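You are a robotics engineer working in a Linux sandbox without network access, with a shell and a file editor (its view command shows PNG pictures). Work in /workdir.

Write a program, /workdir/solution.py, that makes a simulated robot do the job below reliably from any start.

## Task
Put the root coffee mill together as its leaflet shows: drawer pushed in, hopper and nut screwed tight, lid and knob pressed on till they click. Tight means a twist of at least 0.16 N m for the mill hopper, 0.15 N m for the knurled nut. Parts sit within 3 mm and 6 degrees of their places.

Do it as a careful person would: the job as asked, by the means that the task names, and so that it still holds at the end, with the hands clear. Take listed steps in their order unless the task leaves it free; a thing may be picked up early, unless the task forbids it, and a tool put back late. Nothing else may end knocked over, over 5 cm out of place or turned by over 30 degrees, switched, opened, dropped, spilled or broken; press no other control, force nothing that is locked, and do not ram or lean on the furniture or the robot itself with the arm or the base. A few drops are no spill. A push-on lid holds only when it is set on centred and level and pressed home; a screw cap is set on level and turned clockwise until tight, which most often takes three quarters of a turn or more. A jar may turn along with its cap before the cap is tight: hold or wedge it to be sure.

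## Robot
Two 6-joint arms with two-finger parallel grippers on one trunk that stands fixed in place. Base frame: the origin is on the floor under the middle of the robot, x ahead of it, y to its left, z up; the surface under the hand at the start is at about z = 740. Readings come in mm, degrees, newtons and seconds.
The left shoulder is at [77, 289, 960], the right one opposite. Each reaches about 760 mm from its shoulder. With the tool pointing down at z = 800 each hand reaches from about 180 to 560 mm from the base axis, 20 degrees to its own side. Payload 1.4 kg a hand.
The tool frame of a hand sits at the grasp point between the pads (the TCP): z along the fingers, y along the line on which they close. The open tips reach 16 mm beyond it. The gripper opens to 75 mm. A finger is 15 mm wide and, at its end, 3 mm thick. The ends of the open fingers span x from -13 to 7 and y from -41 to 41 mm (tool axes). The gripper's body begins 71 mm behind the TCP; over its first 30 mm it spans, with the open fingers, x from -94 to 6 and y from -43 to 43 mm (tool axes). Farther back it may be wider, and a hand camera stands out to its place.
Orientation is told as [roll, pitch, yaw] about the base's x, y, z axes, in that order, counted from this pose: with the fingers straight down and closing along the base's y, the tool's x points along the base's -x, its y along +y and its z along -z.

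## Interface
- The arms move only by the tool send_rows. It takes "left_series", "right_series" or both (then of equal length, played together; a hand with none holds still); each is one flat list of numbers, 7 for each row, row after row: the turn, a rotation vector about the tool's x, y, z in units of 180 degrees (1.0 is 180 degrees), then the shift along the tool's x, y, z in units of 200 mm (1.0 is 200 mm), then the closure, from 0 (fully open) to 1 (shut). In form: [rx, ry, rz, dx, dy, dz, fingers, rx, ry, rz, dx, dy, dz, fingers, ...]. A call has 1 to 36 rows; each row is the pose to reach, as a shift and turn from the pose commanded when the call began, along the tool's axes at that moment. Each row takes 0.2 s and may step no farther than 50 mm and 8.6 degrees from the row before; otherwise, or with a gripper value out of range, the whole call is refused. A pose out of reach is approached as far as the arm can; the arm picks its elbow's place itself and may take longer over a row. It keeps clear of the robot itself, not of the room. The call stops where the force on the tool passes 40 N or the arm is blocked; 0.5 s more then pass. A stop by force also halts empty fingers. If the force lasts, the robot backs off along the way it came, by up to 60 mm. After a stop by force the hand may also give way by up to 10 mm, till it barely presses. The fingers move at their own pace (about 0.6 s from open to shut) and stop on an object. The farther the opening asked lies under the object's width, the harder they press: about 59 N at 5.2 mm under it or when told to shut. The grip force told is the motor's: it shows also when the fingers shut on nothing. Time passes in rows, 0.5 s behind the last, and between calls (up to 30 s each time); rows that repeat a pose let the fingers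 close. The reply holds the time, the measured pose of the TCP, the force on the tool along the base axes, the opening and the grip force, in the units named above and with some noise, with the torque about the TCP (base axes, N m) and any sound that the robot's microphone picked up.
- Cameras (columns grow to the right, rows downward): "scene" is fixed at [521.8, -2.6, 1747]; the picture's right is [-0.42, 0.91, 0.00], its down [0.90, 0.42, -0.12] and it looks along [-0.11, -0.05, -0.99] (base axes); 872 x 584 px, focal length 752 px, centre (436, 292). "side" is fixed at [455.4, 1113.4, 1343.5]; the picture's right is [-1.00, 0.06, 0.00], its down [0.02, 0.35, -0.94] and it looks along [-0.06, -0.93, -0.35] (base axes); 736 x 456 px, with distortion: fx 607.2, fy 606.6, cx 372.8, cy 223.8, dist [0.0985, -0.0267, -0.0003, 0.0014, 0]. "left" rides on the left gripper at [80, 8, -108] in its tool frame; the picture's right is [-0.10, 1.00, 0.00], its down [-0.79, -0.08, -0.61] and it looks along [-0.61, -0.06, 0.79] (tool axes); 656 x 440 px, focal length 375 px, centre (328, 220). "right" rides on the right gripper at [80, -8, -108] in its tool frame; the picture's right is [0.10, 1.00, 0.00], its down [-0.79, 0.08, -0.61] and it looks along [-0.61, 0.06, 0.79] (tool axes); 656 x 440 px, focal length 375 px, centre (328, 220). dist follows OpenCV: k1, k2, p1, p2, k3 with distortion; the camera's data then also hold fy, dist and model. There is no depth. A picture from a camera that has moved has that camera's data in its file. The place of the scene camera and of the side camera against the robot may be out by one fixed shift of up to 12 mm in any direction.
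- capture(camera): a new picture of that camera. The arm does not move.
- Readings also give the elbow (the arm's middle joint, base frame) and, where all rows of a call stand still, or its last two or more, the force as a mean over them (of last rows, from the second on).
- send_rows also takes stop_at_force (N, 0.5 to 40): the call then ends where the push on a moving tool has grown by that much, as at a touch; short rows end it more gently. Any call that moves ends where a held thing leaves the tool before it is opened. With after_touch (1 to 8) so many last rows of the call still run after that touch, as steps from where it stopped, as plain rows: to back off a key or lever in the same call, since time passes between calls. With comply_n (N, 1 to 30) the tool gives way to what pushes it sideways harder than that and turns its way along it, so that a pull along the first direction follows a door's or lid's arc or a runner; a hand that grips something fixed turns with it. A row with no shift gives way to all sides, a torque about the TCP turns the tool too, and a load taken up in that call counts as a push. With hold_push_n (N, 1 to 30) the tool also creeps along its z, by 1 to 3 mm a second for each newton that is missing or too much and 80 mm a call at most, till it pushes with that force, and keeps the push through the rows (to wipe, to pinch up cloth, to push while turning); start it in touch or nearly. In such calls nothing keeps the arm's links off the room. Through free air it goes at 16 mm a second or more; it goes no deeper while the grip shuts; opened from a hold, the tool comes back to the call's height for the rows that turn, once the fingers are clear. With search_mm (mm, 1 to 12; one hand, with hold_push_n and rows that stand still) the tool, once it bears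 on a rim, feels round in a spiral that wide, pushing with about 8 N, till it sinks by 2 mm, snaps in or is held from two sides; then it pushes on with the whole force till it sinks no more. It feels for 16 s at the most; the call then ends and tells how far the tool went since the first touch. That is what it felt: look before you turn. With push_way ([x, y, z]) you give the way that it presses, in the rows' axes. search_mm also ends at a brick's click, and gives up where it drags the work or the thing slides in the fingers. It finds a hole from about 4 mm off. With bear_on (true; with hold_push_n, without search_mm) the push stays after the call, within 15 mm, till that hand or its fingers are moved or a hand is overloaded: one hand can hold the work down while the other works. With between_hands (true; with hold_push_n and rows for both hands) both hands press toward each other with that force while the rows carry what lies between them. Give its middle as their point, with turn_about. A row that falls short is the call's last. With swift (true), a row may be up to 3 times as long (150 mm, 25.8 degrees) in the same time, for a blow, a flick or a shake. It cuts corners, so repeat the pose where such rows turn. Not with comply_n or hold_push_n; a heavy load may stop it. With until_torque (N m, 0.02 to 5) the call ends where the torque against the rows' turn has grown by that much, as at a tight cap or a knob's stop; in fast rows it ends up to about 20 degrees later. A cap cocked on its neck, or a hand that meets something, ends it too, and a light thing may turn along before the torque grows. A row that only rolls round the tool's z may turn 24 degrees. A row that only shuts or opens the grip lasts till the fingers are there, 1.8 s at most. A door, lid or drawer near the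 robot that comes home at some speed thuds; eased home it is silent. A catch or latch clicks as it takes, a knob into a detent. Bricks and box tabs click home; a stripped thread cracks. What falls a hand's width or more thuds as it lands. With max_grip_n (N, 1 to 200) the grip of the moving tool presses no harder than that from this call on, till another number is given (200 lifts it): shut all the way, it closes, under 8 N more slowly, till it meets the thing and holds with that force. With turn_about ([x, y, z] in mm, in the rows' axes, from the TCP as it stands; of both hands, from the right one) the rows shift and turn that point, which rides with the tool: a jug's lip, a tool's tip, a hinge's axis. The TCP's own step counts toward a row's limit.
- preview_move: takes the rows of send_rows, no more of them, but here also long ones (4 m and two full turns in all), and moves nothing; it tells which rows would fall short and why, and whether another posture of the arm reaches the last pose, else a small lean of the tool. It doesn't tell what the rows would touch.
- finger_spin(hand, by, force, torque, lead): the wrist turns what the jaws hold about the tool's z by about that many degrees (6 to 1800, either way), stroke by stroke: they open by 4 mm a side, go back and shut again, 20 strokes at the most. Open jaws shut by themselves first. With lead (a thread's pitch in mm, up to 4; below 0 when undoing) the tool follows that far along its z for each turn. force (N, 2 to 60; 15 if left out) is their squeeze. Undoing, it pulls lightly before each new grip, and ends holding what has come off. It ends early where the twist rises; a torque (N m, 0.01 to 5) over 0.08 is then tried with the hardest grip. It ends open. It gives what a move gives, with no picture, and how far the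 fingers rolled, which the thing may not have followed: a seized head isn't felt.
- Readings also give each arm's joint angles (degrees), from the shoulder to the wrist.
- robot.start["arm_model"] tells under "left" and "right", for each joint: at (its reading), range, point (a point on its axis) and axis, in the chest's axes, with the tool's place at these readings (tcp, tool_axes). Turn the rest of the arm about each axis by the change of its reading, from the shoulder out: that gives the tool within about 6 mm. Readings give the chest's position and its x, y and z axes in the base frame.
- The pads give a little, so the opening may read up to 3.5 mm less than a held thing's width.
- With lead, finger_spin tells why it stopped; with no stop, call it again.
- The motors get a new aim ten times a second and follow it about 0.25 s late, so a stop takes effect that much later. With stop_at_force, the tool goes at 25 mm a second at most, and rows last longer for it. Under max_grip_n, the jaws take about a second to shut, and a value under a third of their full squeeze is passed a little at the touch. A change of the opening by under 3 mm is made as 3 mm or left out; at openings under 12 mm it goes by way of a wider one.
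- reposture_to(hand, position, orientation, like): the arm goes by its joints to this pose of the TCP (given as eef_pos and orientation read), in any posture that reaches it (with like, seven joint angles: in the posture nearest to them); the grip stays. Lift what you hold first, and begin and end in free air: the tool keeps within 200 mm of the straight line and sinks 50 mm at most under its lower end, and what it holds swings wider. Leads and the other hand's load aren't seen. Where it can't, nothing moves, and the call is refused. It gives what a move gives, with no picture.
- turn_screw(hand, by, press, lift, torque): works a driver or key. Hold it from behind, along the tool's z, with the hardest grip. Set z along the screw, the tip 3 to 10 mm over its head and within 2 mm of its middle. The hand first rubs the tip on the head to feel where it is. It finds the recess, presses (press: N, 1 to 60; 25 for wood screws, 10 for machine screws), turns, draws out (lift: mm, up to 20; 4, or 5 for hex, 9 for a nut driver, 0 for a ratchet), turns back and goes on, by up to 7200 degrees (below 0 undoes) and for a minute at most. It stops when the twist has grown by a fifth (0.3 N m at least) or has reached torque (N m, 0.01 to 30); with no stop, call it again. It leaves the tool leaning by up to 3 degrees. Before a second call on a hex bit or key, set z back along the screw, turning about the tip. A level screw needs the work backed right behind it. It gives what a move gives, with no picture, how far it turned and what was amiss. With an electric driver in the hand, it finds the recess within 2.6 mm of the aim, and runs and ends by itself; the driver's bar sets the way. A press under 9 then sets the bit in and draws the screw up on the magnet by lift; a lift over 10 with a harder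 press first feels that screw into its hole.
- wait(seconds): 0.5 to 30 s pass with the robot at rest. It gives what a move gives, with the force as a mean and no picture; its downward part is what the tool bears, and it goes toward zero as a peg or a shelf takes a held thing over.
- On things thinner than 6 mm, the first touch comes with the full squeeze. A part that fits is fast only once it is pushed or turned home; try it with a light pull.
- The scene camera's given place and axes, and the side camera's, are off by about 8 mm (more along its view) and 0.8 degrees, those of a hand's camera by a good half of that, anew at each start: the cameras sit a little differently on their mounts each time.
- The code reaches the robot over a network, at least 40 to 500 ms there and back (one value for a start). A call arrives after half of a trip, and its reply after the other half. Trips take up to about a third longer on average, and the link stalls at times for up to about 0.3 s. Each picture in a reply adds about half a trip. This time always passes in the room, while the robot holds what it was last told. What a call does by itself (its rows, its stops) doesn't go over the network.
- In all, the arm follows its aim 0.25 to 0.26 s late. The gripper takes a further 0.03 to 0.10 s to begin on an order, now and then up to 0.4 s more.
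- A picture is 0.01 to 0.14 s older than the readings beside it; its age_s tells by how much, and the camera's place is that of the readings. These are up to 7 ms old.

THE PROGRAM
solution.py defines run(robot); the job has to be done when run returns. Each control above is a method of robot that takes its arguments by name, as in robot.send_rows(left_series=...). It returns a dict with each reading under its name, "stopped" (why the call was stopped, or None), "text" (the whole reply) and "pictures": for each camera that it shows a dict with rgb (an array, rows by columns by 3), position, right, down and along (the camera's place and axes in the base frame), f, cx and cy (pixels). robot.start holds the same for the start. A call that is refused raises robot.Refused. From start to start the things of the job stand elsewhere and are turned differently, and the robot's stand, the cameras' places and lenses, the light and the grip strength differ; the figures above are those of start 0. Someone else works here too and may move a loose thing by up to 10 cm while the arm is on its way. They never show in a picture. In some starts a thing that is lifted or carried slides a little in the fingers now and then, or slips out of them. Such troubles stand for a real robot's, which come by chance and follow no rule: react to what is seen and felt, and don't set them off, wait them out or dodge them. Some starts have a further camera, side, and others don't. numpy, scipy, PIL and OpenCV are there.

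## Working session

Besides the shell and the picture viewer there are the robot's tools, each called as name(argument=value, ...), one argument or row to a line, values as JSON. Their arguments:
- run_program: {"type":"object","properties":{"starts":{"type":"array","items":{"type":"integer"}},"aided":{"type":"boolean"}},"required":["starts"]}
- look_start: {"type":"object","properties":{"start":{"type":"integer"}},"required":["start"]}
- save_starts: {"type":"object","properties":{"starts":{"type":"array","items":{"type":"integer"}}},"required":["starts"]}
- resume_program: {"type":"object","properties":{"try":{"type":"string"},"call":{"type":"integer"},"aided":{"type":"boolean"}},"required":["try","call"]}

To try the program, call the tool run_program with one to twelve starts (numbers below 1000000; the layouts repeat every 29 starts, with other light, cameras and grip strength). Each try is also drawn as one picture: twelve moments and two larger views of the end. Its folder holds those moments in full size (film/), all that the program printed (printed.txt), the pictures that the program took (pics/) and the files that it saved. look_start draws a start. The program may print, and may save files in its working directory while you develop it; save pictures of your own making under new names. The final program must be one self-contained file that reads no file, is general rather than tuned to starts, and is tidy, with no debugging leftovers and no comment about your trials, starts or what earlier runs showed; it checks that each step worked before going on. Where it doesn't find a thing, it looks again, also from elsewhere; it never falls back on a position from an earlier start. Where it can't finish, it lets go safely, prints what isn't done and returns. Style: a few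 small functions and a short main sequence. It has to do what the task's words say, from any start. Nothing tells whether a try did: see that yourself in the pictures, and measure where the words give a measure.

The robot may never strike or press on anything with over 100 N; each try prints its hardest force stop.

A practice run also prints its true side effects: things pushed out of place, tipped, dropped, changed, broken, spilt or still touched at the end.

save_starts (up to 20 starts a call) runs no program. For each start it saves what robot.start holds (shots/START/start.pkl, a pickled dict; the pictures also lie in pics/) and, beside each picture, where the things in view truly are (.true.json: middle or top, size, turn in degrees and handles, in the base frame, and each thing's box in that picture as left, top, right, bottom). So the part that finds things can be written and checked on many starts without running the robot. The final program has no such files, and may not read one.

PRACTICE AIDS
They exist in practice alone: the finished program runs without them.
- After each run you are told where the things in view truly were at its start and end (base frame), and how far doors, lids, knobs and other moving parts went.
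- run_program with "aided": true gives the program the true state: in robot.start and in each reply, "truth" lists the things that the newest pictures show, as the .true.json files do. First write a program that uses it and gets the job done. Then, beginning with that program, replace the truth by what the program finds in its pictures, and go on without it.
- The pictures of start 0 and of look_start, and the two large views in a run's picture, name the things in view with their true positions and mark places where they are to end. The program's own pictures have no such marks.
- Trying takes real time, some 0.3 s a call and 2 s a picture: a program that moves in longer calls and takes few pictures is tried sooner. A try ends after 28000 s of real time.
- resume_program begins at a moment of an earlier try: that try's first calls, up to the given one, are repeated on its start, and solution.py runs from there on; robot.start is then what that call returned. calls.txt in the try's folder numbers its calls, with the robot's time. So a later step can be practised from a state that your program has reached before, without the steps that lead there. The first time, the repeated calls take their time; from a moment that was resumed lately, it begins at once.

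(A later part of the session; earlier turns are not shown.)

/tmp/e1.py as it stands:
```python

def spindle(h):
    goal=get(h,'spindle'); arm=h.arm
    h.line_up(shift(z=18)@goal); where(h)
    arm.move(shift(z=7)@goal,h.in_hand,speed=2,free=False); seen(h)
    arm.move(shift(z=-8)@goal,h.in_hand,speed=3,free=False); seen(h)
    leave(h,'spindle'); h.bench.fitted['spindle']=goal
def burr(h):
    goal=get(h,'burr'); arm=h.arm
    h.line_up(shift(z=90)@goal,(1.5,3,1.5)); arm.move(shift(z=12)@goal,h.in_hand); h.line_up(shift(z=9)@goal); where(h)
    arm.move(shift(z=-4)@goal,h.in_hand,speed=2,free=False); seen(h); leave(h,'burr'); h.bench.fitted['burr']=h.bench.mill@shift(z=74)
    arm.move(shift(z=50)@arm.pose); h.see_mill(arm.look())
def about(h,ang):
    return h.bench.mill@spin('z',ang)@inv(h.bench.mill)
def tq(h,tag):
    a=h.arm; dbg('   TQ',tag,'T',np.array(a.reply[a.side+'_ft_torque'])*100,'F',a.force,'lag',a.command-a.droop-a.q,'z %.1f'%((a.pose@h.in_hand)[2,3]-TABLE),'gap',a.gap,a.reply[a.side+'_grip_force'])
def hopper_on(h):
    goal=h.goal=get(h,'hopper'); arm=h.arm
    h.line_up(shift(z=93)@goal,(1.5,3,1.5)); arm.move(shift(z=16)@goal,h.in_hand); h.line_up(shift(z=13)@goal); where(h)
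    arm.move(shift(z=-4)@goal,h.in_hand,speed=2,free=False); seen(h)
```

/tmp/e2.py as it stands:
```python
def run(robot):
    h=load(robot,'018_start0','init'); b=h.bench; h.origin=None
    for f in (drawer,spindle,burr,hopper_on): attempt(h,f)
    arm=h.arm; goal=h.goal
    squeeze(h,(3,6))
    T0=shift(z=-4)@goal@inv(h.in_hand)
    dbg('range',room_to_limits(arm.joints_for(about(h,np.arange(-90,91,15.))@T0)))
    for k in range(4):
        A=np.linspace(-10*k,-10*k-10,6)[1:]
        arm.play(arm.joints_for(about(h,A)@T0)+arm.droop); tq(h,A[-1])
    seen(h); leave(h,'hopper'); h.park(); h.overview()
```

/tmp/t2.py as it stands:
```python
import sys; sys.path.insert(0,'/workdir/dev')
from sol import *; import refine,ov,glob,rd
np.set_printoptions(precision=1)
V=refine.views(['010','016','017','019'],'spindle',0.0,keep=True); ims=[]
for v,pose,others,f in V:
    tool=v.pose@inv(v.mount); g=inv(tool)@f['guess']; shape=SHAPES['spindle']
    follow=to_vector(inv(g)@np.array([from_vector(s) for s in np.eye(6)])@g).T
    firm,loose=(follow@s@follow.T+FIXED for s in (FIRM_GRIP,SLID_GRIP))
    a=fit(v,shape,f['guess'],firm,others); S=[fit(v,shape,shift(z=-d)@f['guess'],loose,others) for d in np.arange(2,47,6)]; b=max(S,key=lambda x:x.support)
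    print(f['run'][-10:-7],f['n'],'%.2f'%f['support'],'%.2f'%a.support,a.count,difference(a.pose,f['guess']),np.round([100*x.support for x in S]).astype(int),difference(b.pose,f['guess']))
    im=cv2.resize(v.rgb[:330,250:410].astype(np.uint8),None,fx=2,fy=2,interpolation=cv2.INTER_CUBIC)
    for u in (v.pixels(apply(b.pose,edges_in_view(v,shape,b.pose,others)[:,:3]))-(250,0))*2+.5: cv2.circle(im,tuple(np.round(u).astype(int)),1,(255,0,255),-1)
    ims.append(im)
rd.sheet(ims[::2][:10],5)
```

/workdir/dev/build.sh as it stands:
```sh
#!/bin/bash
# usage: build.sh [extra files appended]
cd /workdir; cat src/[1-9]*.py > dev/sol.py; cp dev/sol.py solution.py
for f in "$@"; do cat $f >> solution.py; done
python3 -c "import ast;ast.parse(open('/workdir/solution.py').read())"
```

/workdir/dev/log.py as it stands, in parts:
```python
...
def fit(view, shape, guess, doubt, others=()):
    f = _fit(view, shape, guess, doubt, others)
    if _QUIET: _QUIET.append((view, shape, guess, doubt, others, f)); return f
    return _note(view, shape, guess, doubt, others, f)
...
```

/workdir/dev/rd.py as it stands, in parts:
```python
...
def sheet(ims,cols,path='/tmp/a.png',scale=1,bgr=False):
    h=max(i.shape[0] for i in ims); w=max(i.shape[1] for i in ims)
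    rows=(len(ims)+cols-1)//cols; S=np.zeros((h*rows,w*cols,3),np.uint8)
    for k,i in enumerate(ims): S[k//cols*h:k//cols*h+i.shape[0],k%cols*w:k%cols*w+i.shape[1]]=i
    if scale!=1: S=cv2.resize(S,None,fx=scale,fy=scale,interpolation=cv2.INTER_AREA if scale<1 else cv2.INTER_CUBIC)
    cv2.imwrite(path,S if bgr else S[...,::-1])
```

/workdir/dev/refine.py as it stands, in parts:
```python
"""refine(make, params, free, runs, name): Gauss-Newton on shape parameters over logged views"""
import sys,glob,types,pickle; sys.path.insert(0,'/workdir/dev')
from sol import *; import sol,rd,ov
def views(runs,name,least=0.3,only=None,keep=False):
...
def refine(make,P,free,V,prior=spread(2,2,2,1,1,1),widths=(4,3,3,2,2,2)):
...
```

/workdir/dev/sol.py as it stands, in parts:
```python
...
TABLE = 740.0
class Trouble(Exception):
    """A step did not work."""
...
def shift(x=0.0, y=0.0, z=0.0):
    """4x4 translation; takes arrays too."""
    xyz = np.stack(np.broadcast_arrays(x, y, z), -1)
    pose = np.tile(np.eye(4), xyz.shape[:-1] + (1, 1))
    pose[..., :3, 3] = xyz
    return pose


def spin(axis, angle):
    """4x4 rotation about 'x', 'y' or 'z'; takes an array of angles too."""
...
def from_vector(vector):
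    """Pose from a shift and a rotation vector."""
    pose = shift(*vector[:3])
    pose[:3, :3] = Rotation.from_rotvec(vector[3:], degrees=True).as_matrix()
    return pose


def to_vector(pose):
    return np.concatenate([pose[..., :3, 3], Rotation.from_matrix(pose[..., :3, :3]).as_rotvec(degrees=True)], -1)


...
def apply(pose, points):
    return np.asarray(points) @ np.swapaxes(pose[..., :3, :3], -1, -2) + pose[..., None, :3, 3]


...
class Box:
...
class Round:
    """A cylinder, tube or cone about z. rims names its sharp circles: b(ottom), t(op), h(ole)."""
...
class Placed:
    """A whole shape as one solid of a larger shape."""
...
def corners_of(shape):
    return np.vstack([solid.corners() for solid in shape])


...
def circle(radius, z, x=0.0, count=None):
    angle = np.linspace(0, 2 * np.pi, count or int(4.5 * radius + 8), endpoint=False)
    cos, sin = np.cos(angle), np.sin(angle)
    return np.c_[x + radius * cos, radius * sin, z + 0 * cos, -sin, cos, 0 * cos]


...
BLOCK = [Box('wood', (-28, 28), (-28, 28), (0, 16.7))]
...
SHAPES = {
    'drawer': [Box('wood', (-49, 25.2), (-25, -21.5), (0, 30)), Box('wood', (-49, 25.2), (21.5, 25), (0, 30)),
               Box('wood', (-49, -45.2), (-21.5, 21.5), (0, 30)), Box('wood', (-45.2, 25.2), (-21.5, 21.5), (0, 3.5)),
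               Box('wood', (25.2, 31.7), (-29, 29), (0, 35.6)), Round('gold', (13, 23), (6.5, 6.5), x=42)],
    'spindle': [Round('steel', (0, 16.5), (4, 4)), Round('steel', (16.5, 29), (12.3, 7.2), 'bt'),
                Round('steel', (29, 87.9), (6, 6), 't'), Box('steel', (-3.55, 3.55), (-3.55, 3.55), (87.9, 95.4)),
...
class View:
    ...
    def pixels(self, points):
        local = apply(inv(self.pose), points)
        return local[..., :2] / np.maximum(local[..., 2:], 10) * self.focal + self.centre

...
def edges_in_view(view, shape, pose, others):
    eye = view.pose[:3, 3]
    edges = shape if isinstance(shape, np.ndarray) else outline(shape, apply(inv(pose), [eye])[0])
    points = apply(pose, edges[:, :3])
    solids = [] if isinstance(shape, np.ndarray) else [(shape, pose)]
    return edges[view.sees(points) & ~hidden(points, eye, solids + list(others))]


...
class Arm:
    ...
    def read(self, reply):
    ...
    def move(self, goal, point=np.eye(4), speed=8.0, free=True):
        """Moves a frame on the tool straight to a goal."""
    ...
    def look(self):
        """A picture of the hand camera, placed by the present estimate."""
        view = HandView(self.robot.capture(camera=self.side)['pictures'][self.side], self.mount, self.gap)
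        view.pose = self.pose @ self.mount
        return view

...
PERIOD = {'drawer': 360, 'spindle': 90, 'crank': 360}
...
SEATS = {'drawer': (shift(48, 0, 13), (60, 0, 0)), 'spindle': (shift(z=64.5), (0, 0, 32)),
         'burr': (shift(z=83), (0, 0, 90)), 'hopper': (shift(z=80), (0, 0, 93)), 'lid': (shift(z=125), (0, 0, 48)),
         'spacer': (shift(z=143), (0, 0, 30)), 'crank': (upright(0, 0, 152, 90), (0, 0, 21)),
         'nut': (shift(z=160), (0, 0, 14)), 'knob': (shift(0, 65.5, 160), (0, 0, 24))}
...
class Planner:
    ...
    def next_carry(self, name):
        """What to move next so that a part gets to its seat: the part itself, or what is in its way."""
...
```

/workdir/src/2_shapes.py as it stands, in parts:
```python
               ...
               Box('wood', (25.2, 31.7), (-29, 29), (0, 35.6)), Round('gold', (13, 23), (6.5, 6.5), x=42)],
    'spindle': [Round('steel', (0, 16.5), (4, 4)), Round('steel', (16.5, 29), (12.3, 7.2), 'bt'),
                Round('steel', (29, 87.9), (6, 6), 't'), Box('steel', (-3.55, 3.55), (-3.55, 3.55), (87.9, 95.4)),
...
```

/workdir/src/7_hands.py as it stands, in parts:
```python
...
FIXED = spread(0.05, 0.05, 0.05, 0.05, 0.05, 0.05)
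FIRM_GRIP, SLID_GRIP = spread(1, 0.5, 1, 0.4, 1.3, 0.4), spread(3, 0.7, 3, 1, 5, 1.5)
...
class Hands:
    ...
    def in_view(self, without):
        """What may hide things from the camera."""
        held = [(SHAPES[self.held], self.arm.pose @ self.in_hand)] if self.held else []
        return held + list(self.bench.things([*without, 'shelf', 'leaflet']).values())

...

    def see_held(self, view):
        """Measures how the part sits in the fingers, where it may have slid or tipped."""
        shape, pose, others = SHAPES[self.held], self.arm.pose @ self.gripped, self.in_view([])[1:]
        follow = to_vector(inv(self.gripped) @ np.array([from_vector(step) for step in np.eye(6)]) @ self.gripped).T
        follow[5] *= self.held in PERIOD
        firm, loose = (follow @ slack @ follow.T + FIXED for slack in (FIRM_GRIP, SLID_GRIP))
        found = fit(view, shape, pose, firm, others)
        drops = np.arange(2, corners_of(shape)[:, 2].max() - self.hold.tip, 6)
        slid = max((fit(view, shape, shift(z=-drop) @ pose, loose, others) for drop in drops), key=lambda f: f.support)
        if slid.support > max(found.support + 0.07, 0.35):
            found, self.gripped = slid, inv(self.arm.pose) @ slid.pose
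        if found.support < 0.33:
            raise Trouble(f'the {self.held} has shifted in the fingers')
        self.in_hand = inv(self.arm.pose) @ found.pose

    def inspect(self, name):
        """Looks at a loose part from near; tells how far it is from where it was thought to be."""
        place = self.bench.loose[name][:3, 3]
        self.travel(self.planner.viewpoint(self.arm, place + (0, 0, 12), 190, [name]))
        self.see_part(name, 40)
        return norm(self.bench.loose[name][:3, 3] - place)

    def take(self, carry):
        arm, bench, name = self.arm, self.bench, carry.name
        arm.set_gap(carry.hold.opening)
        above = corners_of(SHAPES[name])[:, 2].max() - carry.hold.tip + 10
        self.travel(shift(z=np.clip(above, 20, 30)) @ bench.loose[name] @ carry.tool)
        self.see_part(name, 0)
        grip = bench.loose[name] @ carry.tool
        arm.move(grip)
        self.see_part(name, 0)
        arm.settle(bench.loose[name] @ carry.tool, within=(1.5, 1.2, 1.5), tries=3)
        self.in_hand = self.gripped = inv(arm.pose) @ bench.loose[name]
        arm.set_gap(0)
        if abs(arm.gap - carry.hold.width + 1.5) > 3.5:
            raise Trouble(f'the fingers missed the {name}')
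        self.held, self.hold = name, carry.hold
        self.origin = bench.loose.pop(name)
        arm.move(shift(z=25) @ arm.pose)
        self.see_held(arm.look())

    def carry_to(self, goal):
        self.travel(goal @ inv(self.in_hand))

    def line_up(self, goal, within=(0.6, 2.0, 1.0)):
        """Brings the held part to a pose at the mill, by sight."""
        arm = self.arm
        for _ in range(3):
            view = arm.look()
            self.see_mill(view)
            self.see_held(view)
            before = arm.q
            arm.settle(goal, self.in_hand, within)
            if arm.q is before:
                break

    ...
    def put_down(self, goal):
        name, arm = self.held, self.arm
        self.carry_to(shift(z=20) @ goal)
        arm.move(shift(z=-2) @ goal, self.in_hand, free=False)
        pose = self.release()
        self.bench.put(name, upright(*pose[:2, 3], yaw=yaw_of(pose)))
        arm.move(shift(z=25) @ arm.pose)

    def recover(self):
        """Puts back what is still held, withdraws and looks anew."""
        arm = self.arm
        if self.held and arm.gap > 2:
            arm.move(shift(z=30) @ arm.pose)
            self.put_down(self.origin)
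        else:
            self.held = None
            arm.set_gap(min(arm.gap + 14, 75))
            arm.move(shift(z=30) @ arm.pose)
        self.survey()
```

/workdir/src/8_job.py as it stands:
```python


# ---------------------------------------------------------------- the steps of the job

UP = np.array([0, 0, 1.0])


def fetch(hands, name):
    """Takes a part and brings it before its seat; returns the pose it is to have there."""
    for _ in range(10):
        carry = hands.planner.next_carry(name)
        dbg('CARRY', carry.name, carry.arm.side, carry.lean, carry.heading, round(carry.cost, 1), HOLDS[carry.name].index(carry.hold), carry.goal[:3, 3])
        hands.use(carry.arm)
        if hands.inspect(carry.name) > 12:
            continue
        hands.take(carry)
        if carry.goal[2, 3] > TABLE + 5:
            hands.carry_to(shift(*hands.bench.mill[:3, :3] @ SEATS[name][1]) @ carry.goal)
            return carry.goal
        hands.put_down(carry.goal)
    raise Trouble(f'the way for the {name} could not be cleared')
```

View /tmp/a.png

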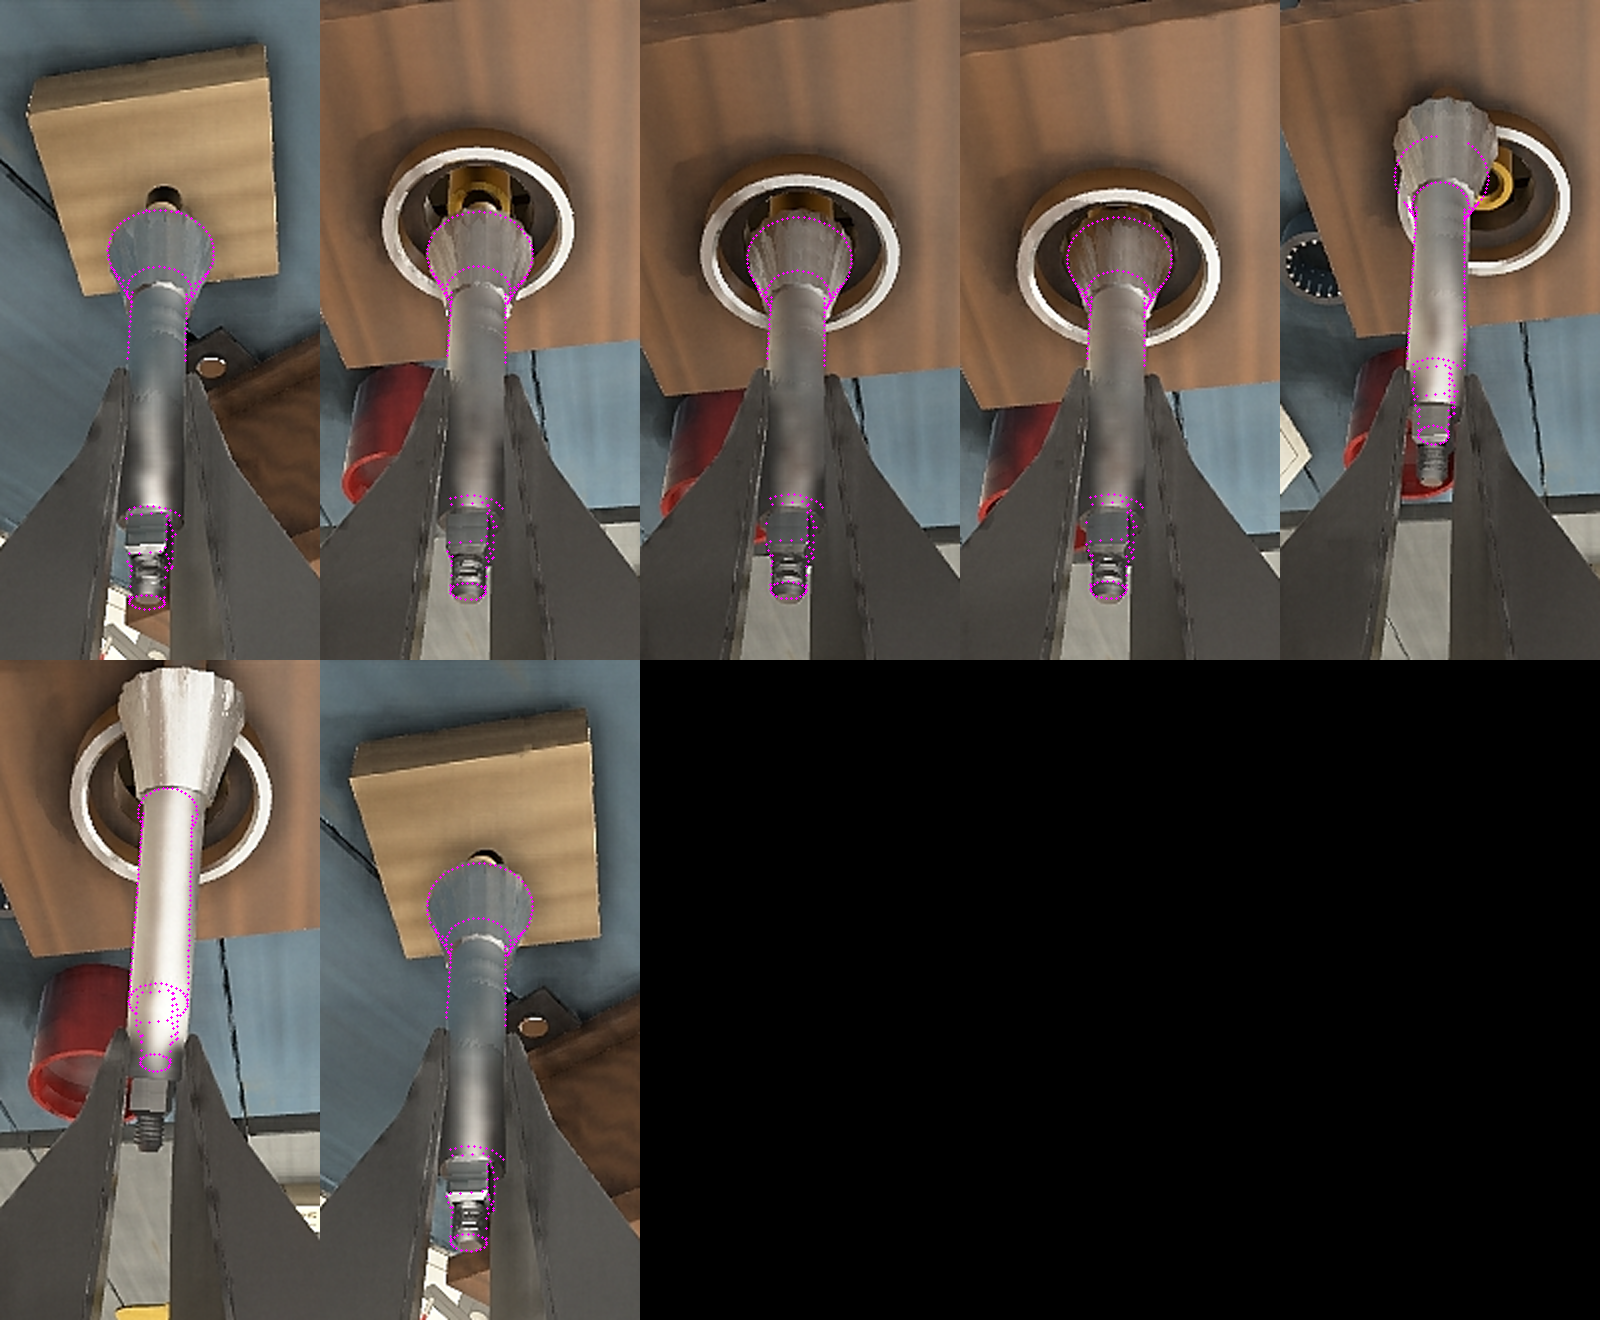

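```bash
cd /workdir && cat > /tmp/t1.py <<'E'
import sys; sys.path.insert(0,'/workdir/dev')
from sol import *; import refine,ov,glob,rd
def make(P,f):
    return [Round('steel',(0,P['z0']),(4,4),'b'),Round('steel',(P['z0'],P['z1']),(P['r0'],P['r1']),'bt'),Round('steel',(P['z1'],P['z2']),(P['r2'],P['r2']),'bt'),
            Box('steel',(-P['w'],P['w']),(-P['w'],P['w']),(P['z2'],P['z3'])),Round('steel',(P['z3'],P['z4']),(P['r3'],P['r3']),'b'),Round('steel',(P['z4'],P['z5']),(P['r3'],P['r4']),'t')]
P=dict(z0=16,z1=33,r0=12.3,r1=7,r2=6,z2=87,w=3.6,z3=95,r3=2.9,z4=102,z5=103,r4=2.3)
V=refine.views(['010','014','015','016','017','019'],'other',0.5,keep=True); print(len(V))
mk=lambda P,f:BLOCK+[Placed(make(P,f),shift(z=2))]
P=refine.refine(mk,P,list(P),V)
ims=[]
for v,pose,others,f in V:
    c=v.pixels(apply(pose,[(0,0,60)]))[0].astype(int); x0,y0=c[0]-40,max(c[1]-120,0)
    im=cv2.resize(v.rgb[y0:y0+260,x0:x0+80].astype(np.uint8),None,fx=4,fy=4,interpolation=cv2.INTER_CUBIC)
    for u in (v.pixels(apply(pose,edges_in_view(v,mk(P,f),pose,others)[:,:3]))-(x0,y0))*4+1.5: cv2.circle(im,tuple(np.round(u).astype(int)),1,(255,0,255),-1)
    ims.append(im)
rd.sheet(ims[1:6],5)
E
OMP_NUM_THREADS=1 python3 /tmp/t1.py
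```

```text
9
9 views support 0.648 z0=16.38(0.11) z1=34.05(0.09) r0=12.32(0.03) r1=7.27(0.04) r2=6.00(0.02) z2=87.02(0.15) w=3.55(0.03) z3=94.97(0.14) r3=2.94(0.05) z4=102.15(0.26) z5=103.60(0.12) r4=1.96(0.05)
```

View /tmp/a.png

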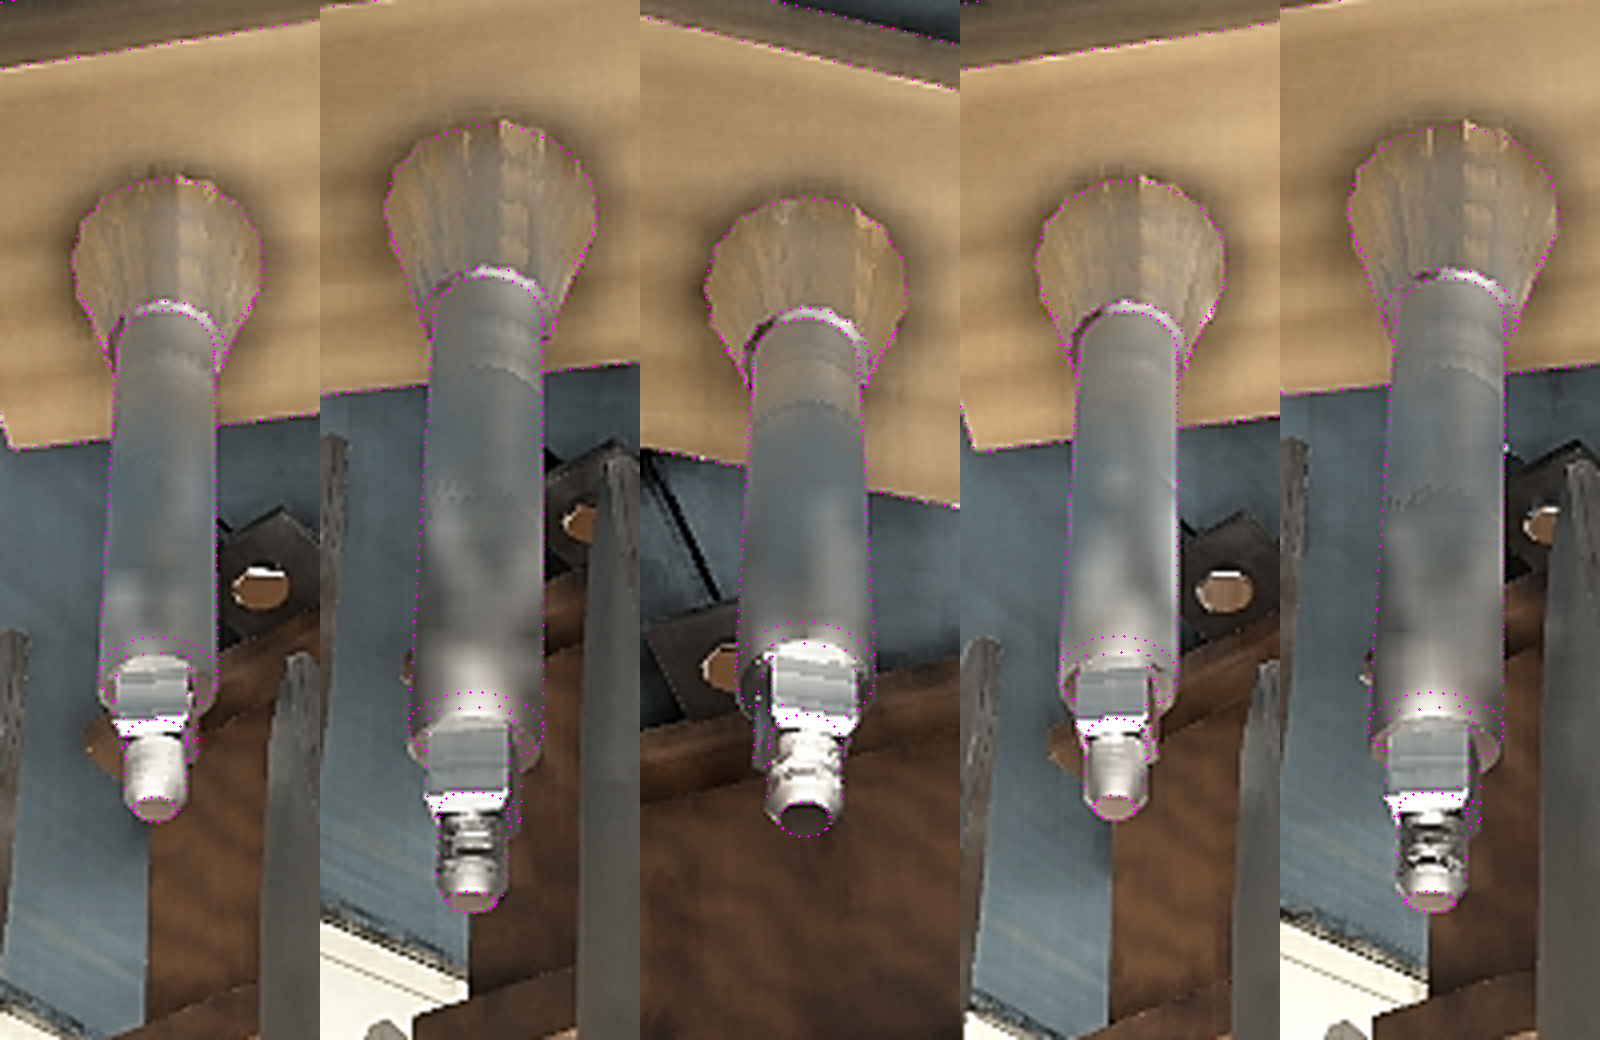

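```bash
cd /workdir && sed -i "s/^P=dict.*/P=dict(z0=16.4,z1=34,r0=12.3,r1=7.3,r2=6,z2=89.2,w=3.55,z3=95,r3=2.9,z4=102,z5=103.5,r4=2.0,z6=96.5)/; s/Round('steel',(P\['z3'\],P\['z4'\]),(P\['r3'\],P\['r3'\]),'b')/Round('steel',(P['z6'],P['z4']),(P['r3'],P['r3']),'b')/" /tmp/t1.py && OMP_NUM_THREADS=1 python3 /tmp/t1.py
```

```text
9
9 views support 0.675 z0=16.37(0.11) z1=34.04(0.09) r0=12.31(0.03) r1=7.28(0.04) r2=5.98(0.02) z2=89.32(0.13) w=3.58(0.03) z3=95.39(0.14) r3=2.85(0.05) z4=102.27(0.26) z5=103.57(0.12) r4=1.95(0.05) z6=96.27(0.15)
```

```bash
cd /workdir && python3 - <<'E'
p='src/2_shapes.py'; s=open(p).read()
a=s.index("    'spindle': [Round"); b=s.index("    'burr':")
s=s[:a]+"""    'spindle': [Round('steel', (0, 16.4), (4, 4), 'b'), Round('steel', (16.4, 34), (12.3, 7.3), 'bt'),
                Round('steel', (34, 89.3), (6, 6), 'bt'), Box('steel', (-3.6, 3.6), (-3.6, 3.6), (89.3, 95.4)),
                Round('steel', (96.2, 102.3), (2.9, 2.9), 'b'), Round('steel', (102.3, 103.5), (2.9, 2), 't')],
"""+s[b:]
open(p,'w').write(s)
E
dev/build.sh; OMP_NUM_THREADS=1 python3 /tmp/t2.py
```

```text
016 83 0.36 0.47 236 [-0.4 -0.6  0.2  0.2  0.5 -0. ] [47 31 28 21 15 21 20 22] [-0.3 -0.6  0.2  0.2  0.6 -0.2]
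016 85 0.44 0.54 235 [ 0.2 -0.7  0.3  0.   0.3  0. ] [54 53 27 25 25 26 20 18] [ 0.2 -0.7  0.3  0.   0.3  0.1]
016 89 0.49 0.49 238 [-1.2 -0.7 -0.7 -0.2  0.3  0. ] [53 52 32 26 26 25 27 28] [-0.9 -0.6 -0.   0.4 -0.5  0.1]
016 92 0.43 0.48 238 [-1.4 -0.9 -0.9 -0.3  0.5  0. ] [51 50 27 28 24 25 27 25] [-1.  -0.7 -0.5  0.  -0.   0.1]
016 98 0.40 0.46 217 [-2.9 -1.8  0.3 -1.   1.7  0. ] [53 34 34 24 23 22 20 22] [-1.2 -0.7 -1.  -0.2  0.4  0.1]
016 100 0.44 0.53 220 [-1.8 -1.2 -1.  -0.5  0.8  0. ] [53 36 22 25 27 24 22 18] [-1.9 -1.2 -1.1 -0.6  1.   0.1]
016 105 0.44 0.52 219 [-1.8 -1.2 -1.  -0.5  0.9  0. ] [53 35 24 26 27 25 22 19] [-1.9 -1.2 -1.2 -0.7  1.1  0.1]
017 81 0.25 0.20 238 [ 0.2 -1.6 -0.3 -0.7 -0.2 -0. ] [22 21 48 49 49 49 42 27] [ -0.   -2.  -25.   -0.7  -0.6  -0.3]
017 83 0.19 0.17 240 [-0.6  0.  -0.1  0.1  0.5 -0. ] [16 22 23 38 38 40 35 31] [ -5.1  -5.1 -30.8  -1.5   2.6  -0.4]
017 88 0.19 0.15 242 [-0.4  0.1 -0.1  0.   0.5  0. ] [17 23 25 27 26 24 31 28] [-12.6  -9.1 -40.2  -4.3   6.5   0. ]
017 93 0.14 0.13 242 [-0.7 -0.2 -0.2 -0.1  0.6  0. ] [16 21 23 24 29 26 28 29] [ -5.   -3.8 -43.2  -0.4   0.8  -0.2]
017 99 0.17 0.12 242 [-0.6 -0.2  0.  -0.2  0.6  0. ] [15 22 25 24 25 33 29 25] [  3.5   1.5 -25.6  -1.4   3.1  -0.3]
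019 94 0.34 0.47 237 [-0.5 -0.1 -1.6  0.   0.  -0. ] [50 33 27 22 22 21 22 22] [-0.1 -0.1 -1.7 -0.  -0.1  0. ]
```

View /tmp/a.png

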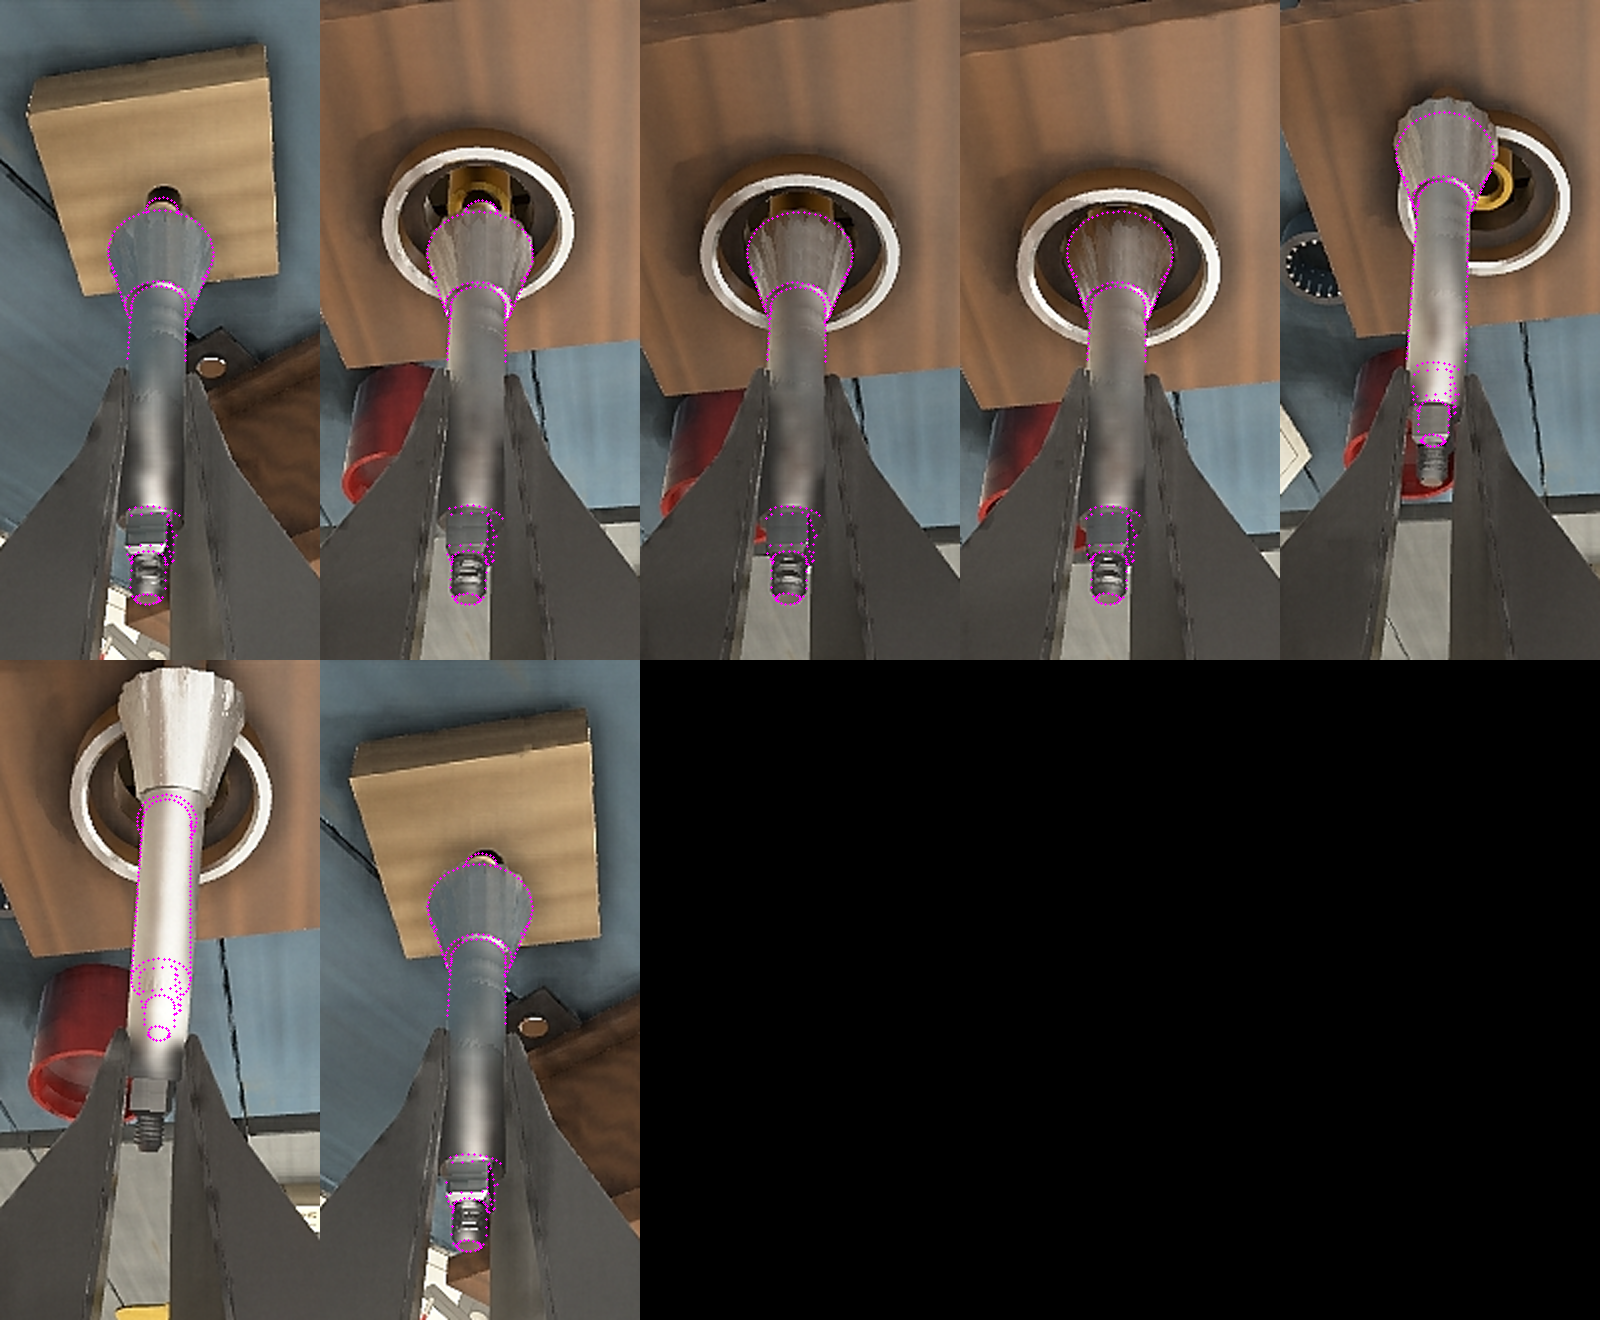

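```bash
cd /workdir && python3 - <<'E'
p='src/7_hands.py'; s=open(p).read()
a=s.index("    def see_held"); b=s.index("    def inspect")
s=s[:a]+'''    def fit_held(self, view, in_hand, slack):
        """Fits the held part; slack is how it may have moved, in tool axes."""
        follow = to_vector(inv(in_hand) @ np.array([from_vector(step) for step in np.eye(6)]) @ in_hand).T
        follow[5] *= self.held in PERIOD
        doubt = follow @ slack @ follow.T + FIXED
        return fit(view, SHAPES[self.held], self.arm.pose @ in_hand, doubt, self.in_view([])[1:])

    def see_held(self, view):
        """Measures how the part sits in the fingers, where it may have slid or tipped."""
        found, slid = (self.fit_held(view, self.gripped, slack) for slack in (FIRM_GRIP, SLID_GRIP))
        if max(found.support, slid.support) < 0.45:
            drops = np.arange(3, corners_of(SHAPES[self.held])[:, 2].max() - self.hold.tip, 6)
            guesses = [shift(z=10) @ spin('y', tip) @ shift(z=-10) @ self.gripped @ shift(z=-drop)
                       for drop in drops for tip in (-10, 0, 10)]
            slid = max([slid] + [self.fit_held(view, guess, SLID_GRIP) for guess in guesses], key=lambda f: f.support)
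        if slid.support > max(found.support + 0.06, 0.36):
            found, self.gripped = slid, inv(self.arm.pose) @ slid.pose
        if found.support < 0.3:
            raise Trouble(f'the {self.held} has shifted in the fingers')
        self.in_hand = inv(self.arm.pose) @ found.pose

'''+s[b:]
s=s.replace("""        arm.move(shift(z=25) @ arm.pose)
        self.see_held(arm.look())
""","""        for _ in range(3):
            missing = self.origin[2, 3] + 25 - (arm.pose @ self.in_hand)[2, 3]
            if missing > 7:
                arm.move(shift(z=missing) @ arm.pose)
                self.see_held(arm.look())
""")
s=s.replace("""            arm.move(shift(z=30) @ arm.pose)
            self.put_down(self.origin)
""","""            arm.move(shift(z=30) @ arm.pose)
            if self.held == 'spindle':
                return
            self.put_down(self.origin)
""")
open(p,'w').write(s)
p='src/8_job.py'; s=open(p).read()
s=s.replace("""    for _ in range(10):
        carry = hands.planner.next_carry(name)
""","""    for _ in range(10):
        if hands.held:
            hands.carry_to(shift(*hands.bench.mill[:3, :3] @ SEATS[name][1]) @ hands.goal)
            return hands.goal
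        carry = hands.planner.next_carry(name)
""").replace("""        if carry.goal[2, 3] > TABLE + 5:
            hands.carry_to(shift(*hands.bench.mill[:3, :3] @ SEATS[name][1]) @ carry.goal)
            return carry.goal
        hands.put_down(carry.goal)
""","""        hands.goal = carry.goal
        if carry.goal[2, 3] < TABLE + 5:
            hands.put_down(carry.goal)
""")
open(p,'w').write(s)
E
sed -i "s/h=load(robot,'018_start0','init'); b=h.bench; h.origin=None/h=load(robot,'019_start0','drawer'); b=h.bench/; s/for f in (drawer,spindle/for f in (spindle/" /tmp/e2.py
dev/build.sh /tmp/e0.py /tmp/e1.py /tmp/e2.py dev/log.py; sed -n 96,99p runs/019_start0/calls.txt
```

```text
96 293.1 s send_rows
97 293.1 s capture
98 301.2 s send_rows
99 304.6 s send_rows
```

resume_program(
  try="019_start0",
  call=97,
)

```text
start 0: the program ran to its end; ended at 563 s after 104 calls; force stops 0; side effects: mill drawer is still touched; picture: runs/020_start0/film.png
truly, at the start (base frame, mm): mill drawer middle [452.0, 117.0, 758.0], turned -143.0 degrees; burr spindle middle [376.0, -180.0, 794.0], turned -166.0 degrees; ring burr middle [597.0, -118.0, 748.0], turned 80.0 degrees; spacer ring middle [425.0, 39.0, 744.0], turned -42.0 degrees; mill crank middle [332.0, 39.0, 753.0], turned 14.0 degrees; mill hopper middle [651.0, -40.0, 765.0], turned -172.0 degrees; hopper lid middle [403.0, -62.0, 749.0], turned -170.0 degrees; knurled nut middle [280.0, -126.0, 748.0], turned 88.0 degrees; crank knob middle [581.0, 102.0, 754.0], turned -159.0 degrees; spindle block middle [376.0, -180.0, 748.0], turned -166.0 degrees; roof peg middle [181.0, -380.0, 760.0], turned -135.0 degrees; peg block middle [164.0, -397.0, 751.0], turned -135.0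 degrees; coffee mill leaflet middle [665.0, -279.0, 873.0], turned -131.0 degrees; vent cowl middle [206.0, -475.0, 755.0], turned -135.0 degrees; root coffee carton middle [627.0, 278.0, 750.0], turned -38.0 degrees
truly, at the end (base frame, mm): mill drawer middle [105.0, 507.0, 1058.0], turned -12.0 degrees; burr spindle middle [493.0, -111.0, 856.0], turned -135.0 degrees; ring burr middle [493.0, -111.0, 828.0], turned 81.0 degrees; spacer ring middle [425.0, 39.0, 744.0], turned -42.0 degrees; mill crank middle [332.0, 39.0, 753.0], turned 14.0 degrees; mill hopper middle [493.0, -111.0, 850.0], turned 137.0 degrees; hopper lid middle [286.0, -55.0, 749.0], turned 160.0 degrees; knurled nut middle [280.0, -126.0, 748.0], turned 88.0 degrees; crank knob middle [581.0, 102.0, 754.0], turned -159.0 degrees; root drying tray middle [83.0, -507.0, 751.0], turned -135.0 degrees; vent cowl middle [206.0, -475.0, 755.0], turned -135.0 degrees; roof peg middle [181.0, -380.0, 760.0], turned -135.0 degrees; peg block middle [164.0, -397.0, 751.0], turned -135.0 degrees; drying safe leaflet middle [156.0, -863.0, 873.0], turned -135.0 degrees
truly, parts that move: yellow mailer right inner wall turns from 90 (shut) to 0 (open) degrees: 0 at the start, 0 to 0 on the way, 0 at the end; yellow mailer right wall top turns from 90 (shut) to 0 (open) degrees: 0 at the start, 0 to 0 on the way, 0 at the end; yellow mailer right lid wing turns from 90 (shut) to 0 (open) degrees: 0 at the start, 0 to 0 on the way, 0 at the end
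```

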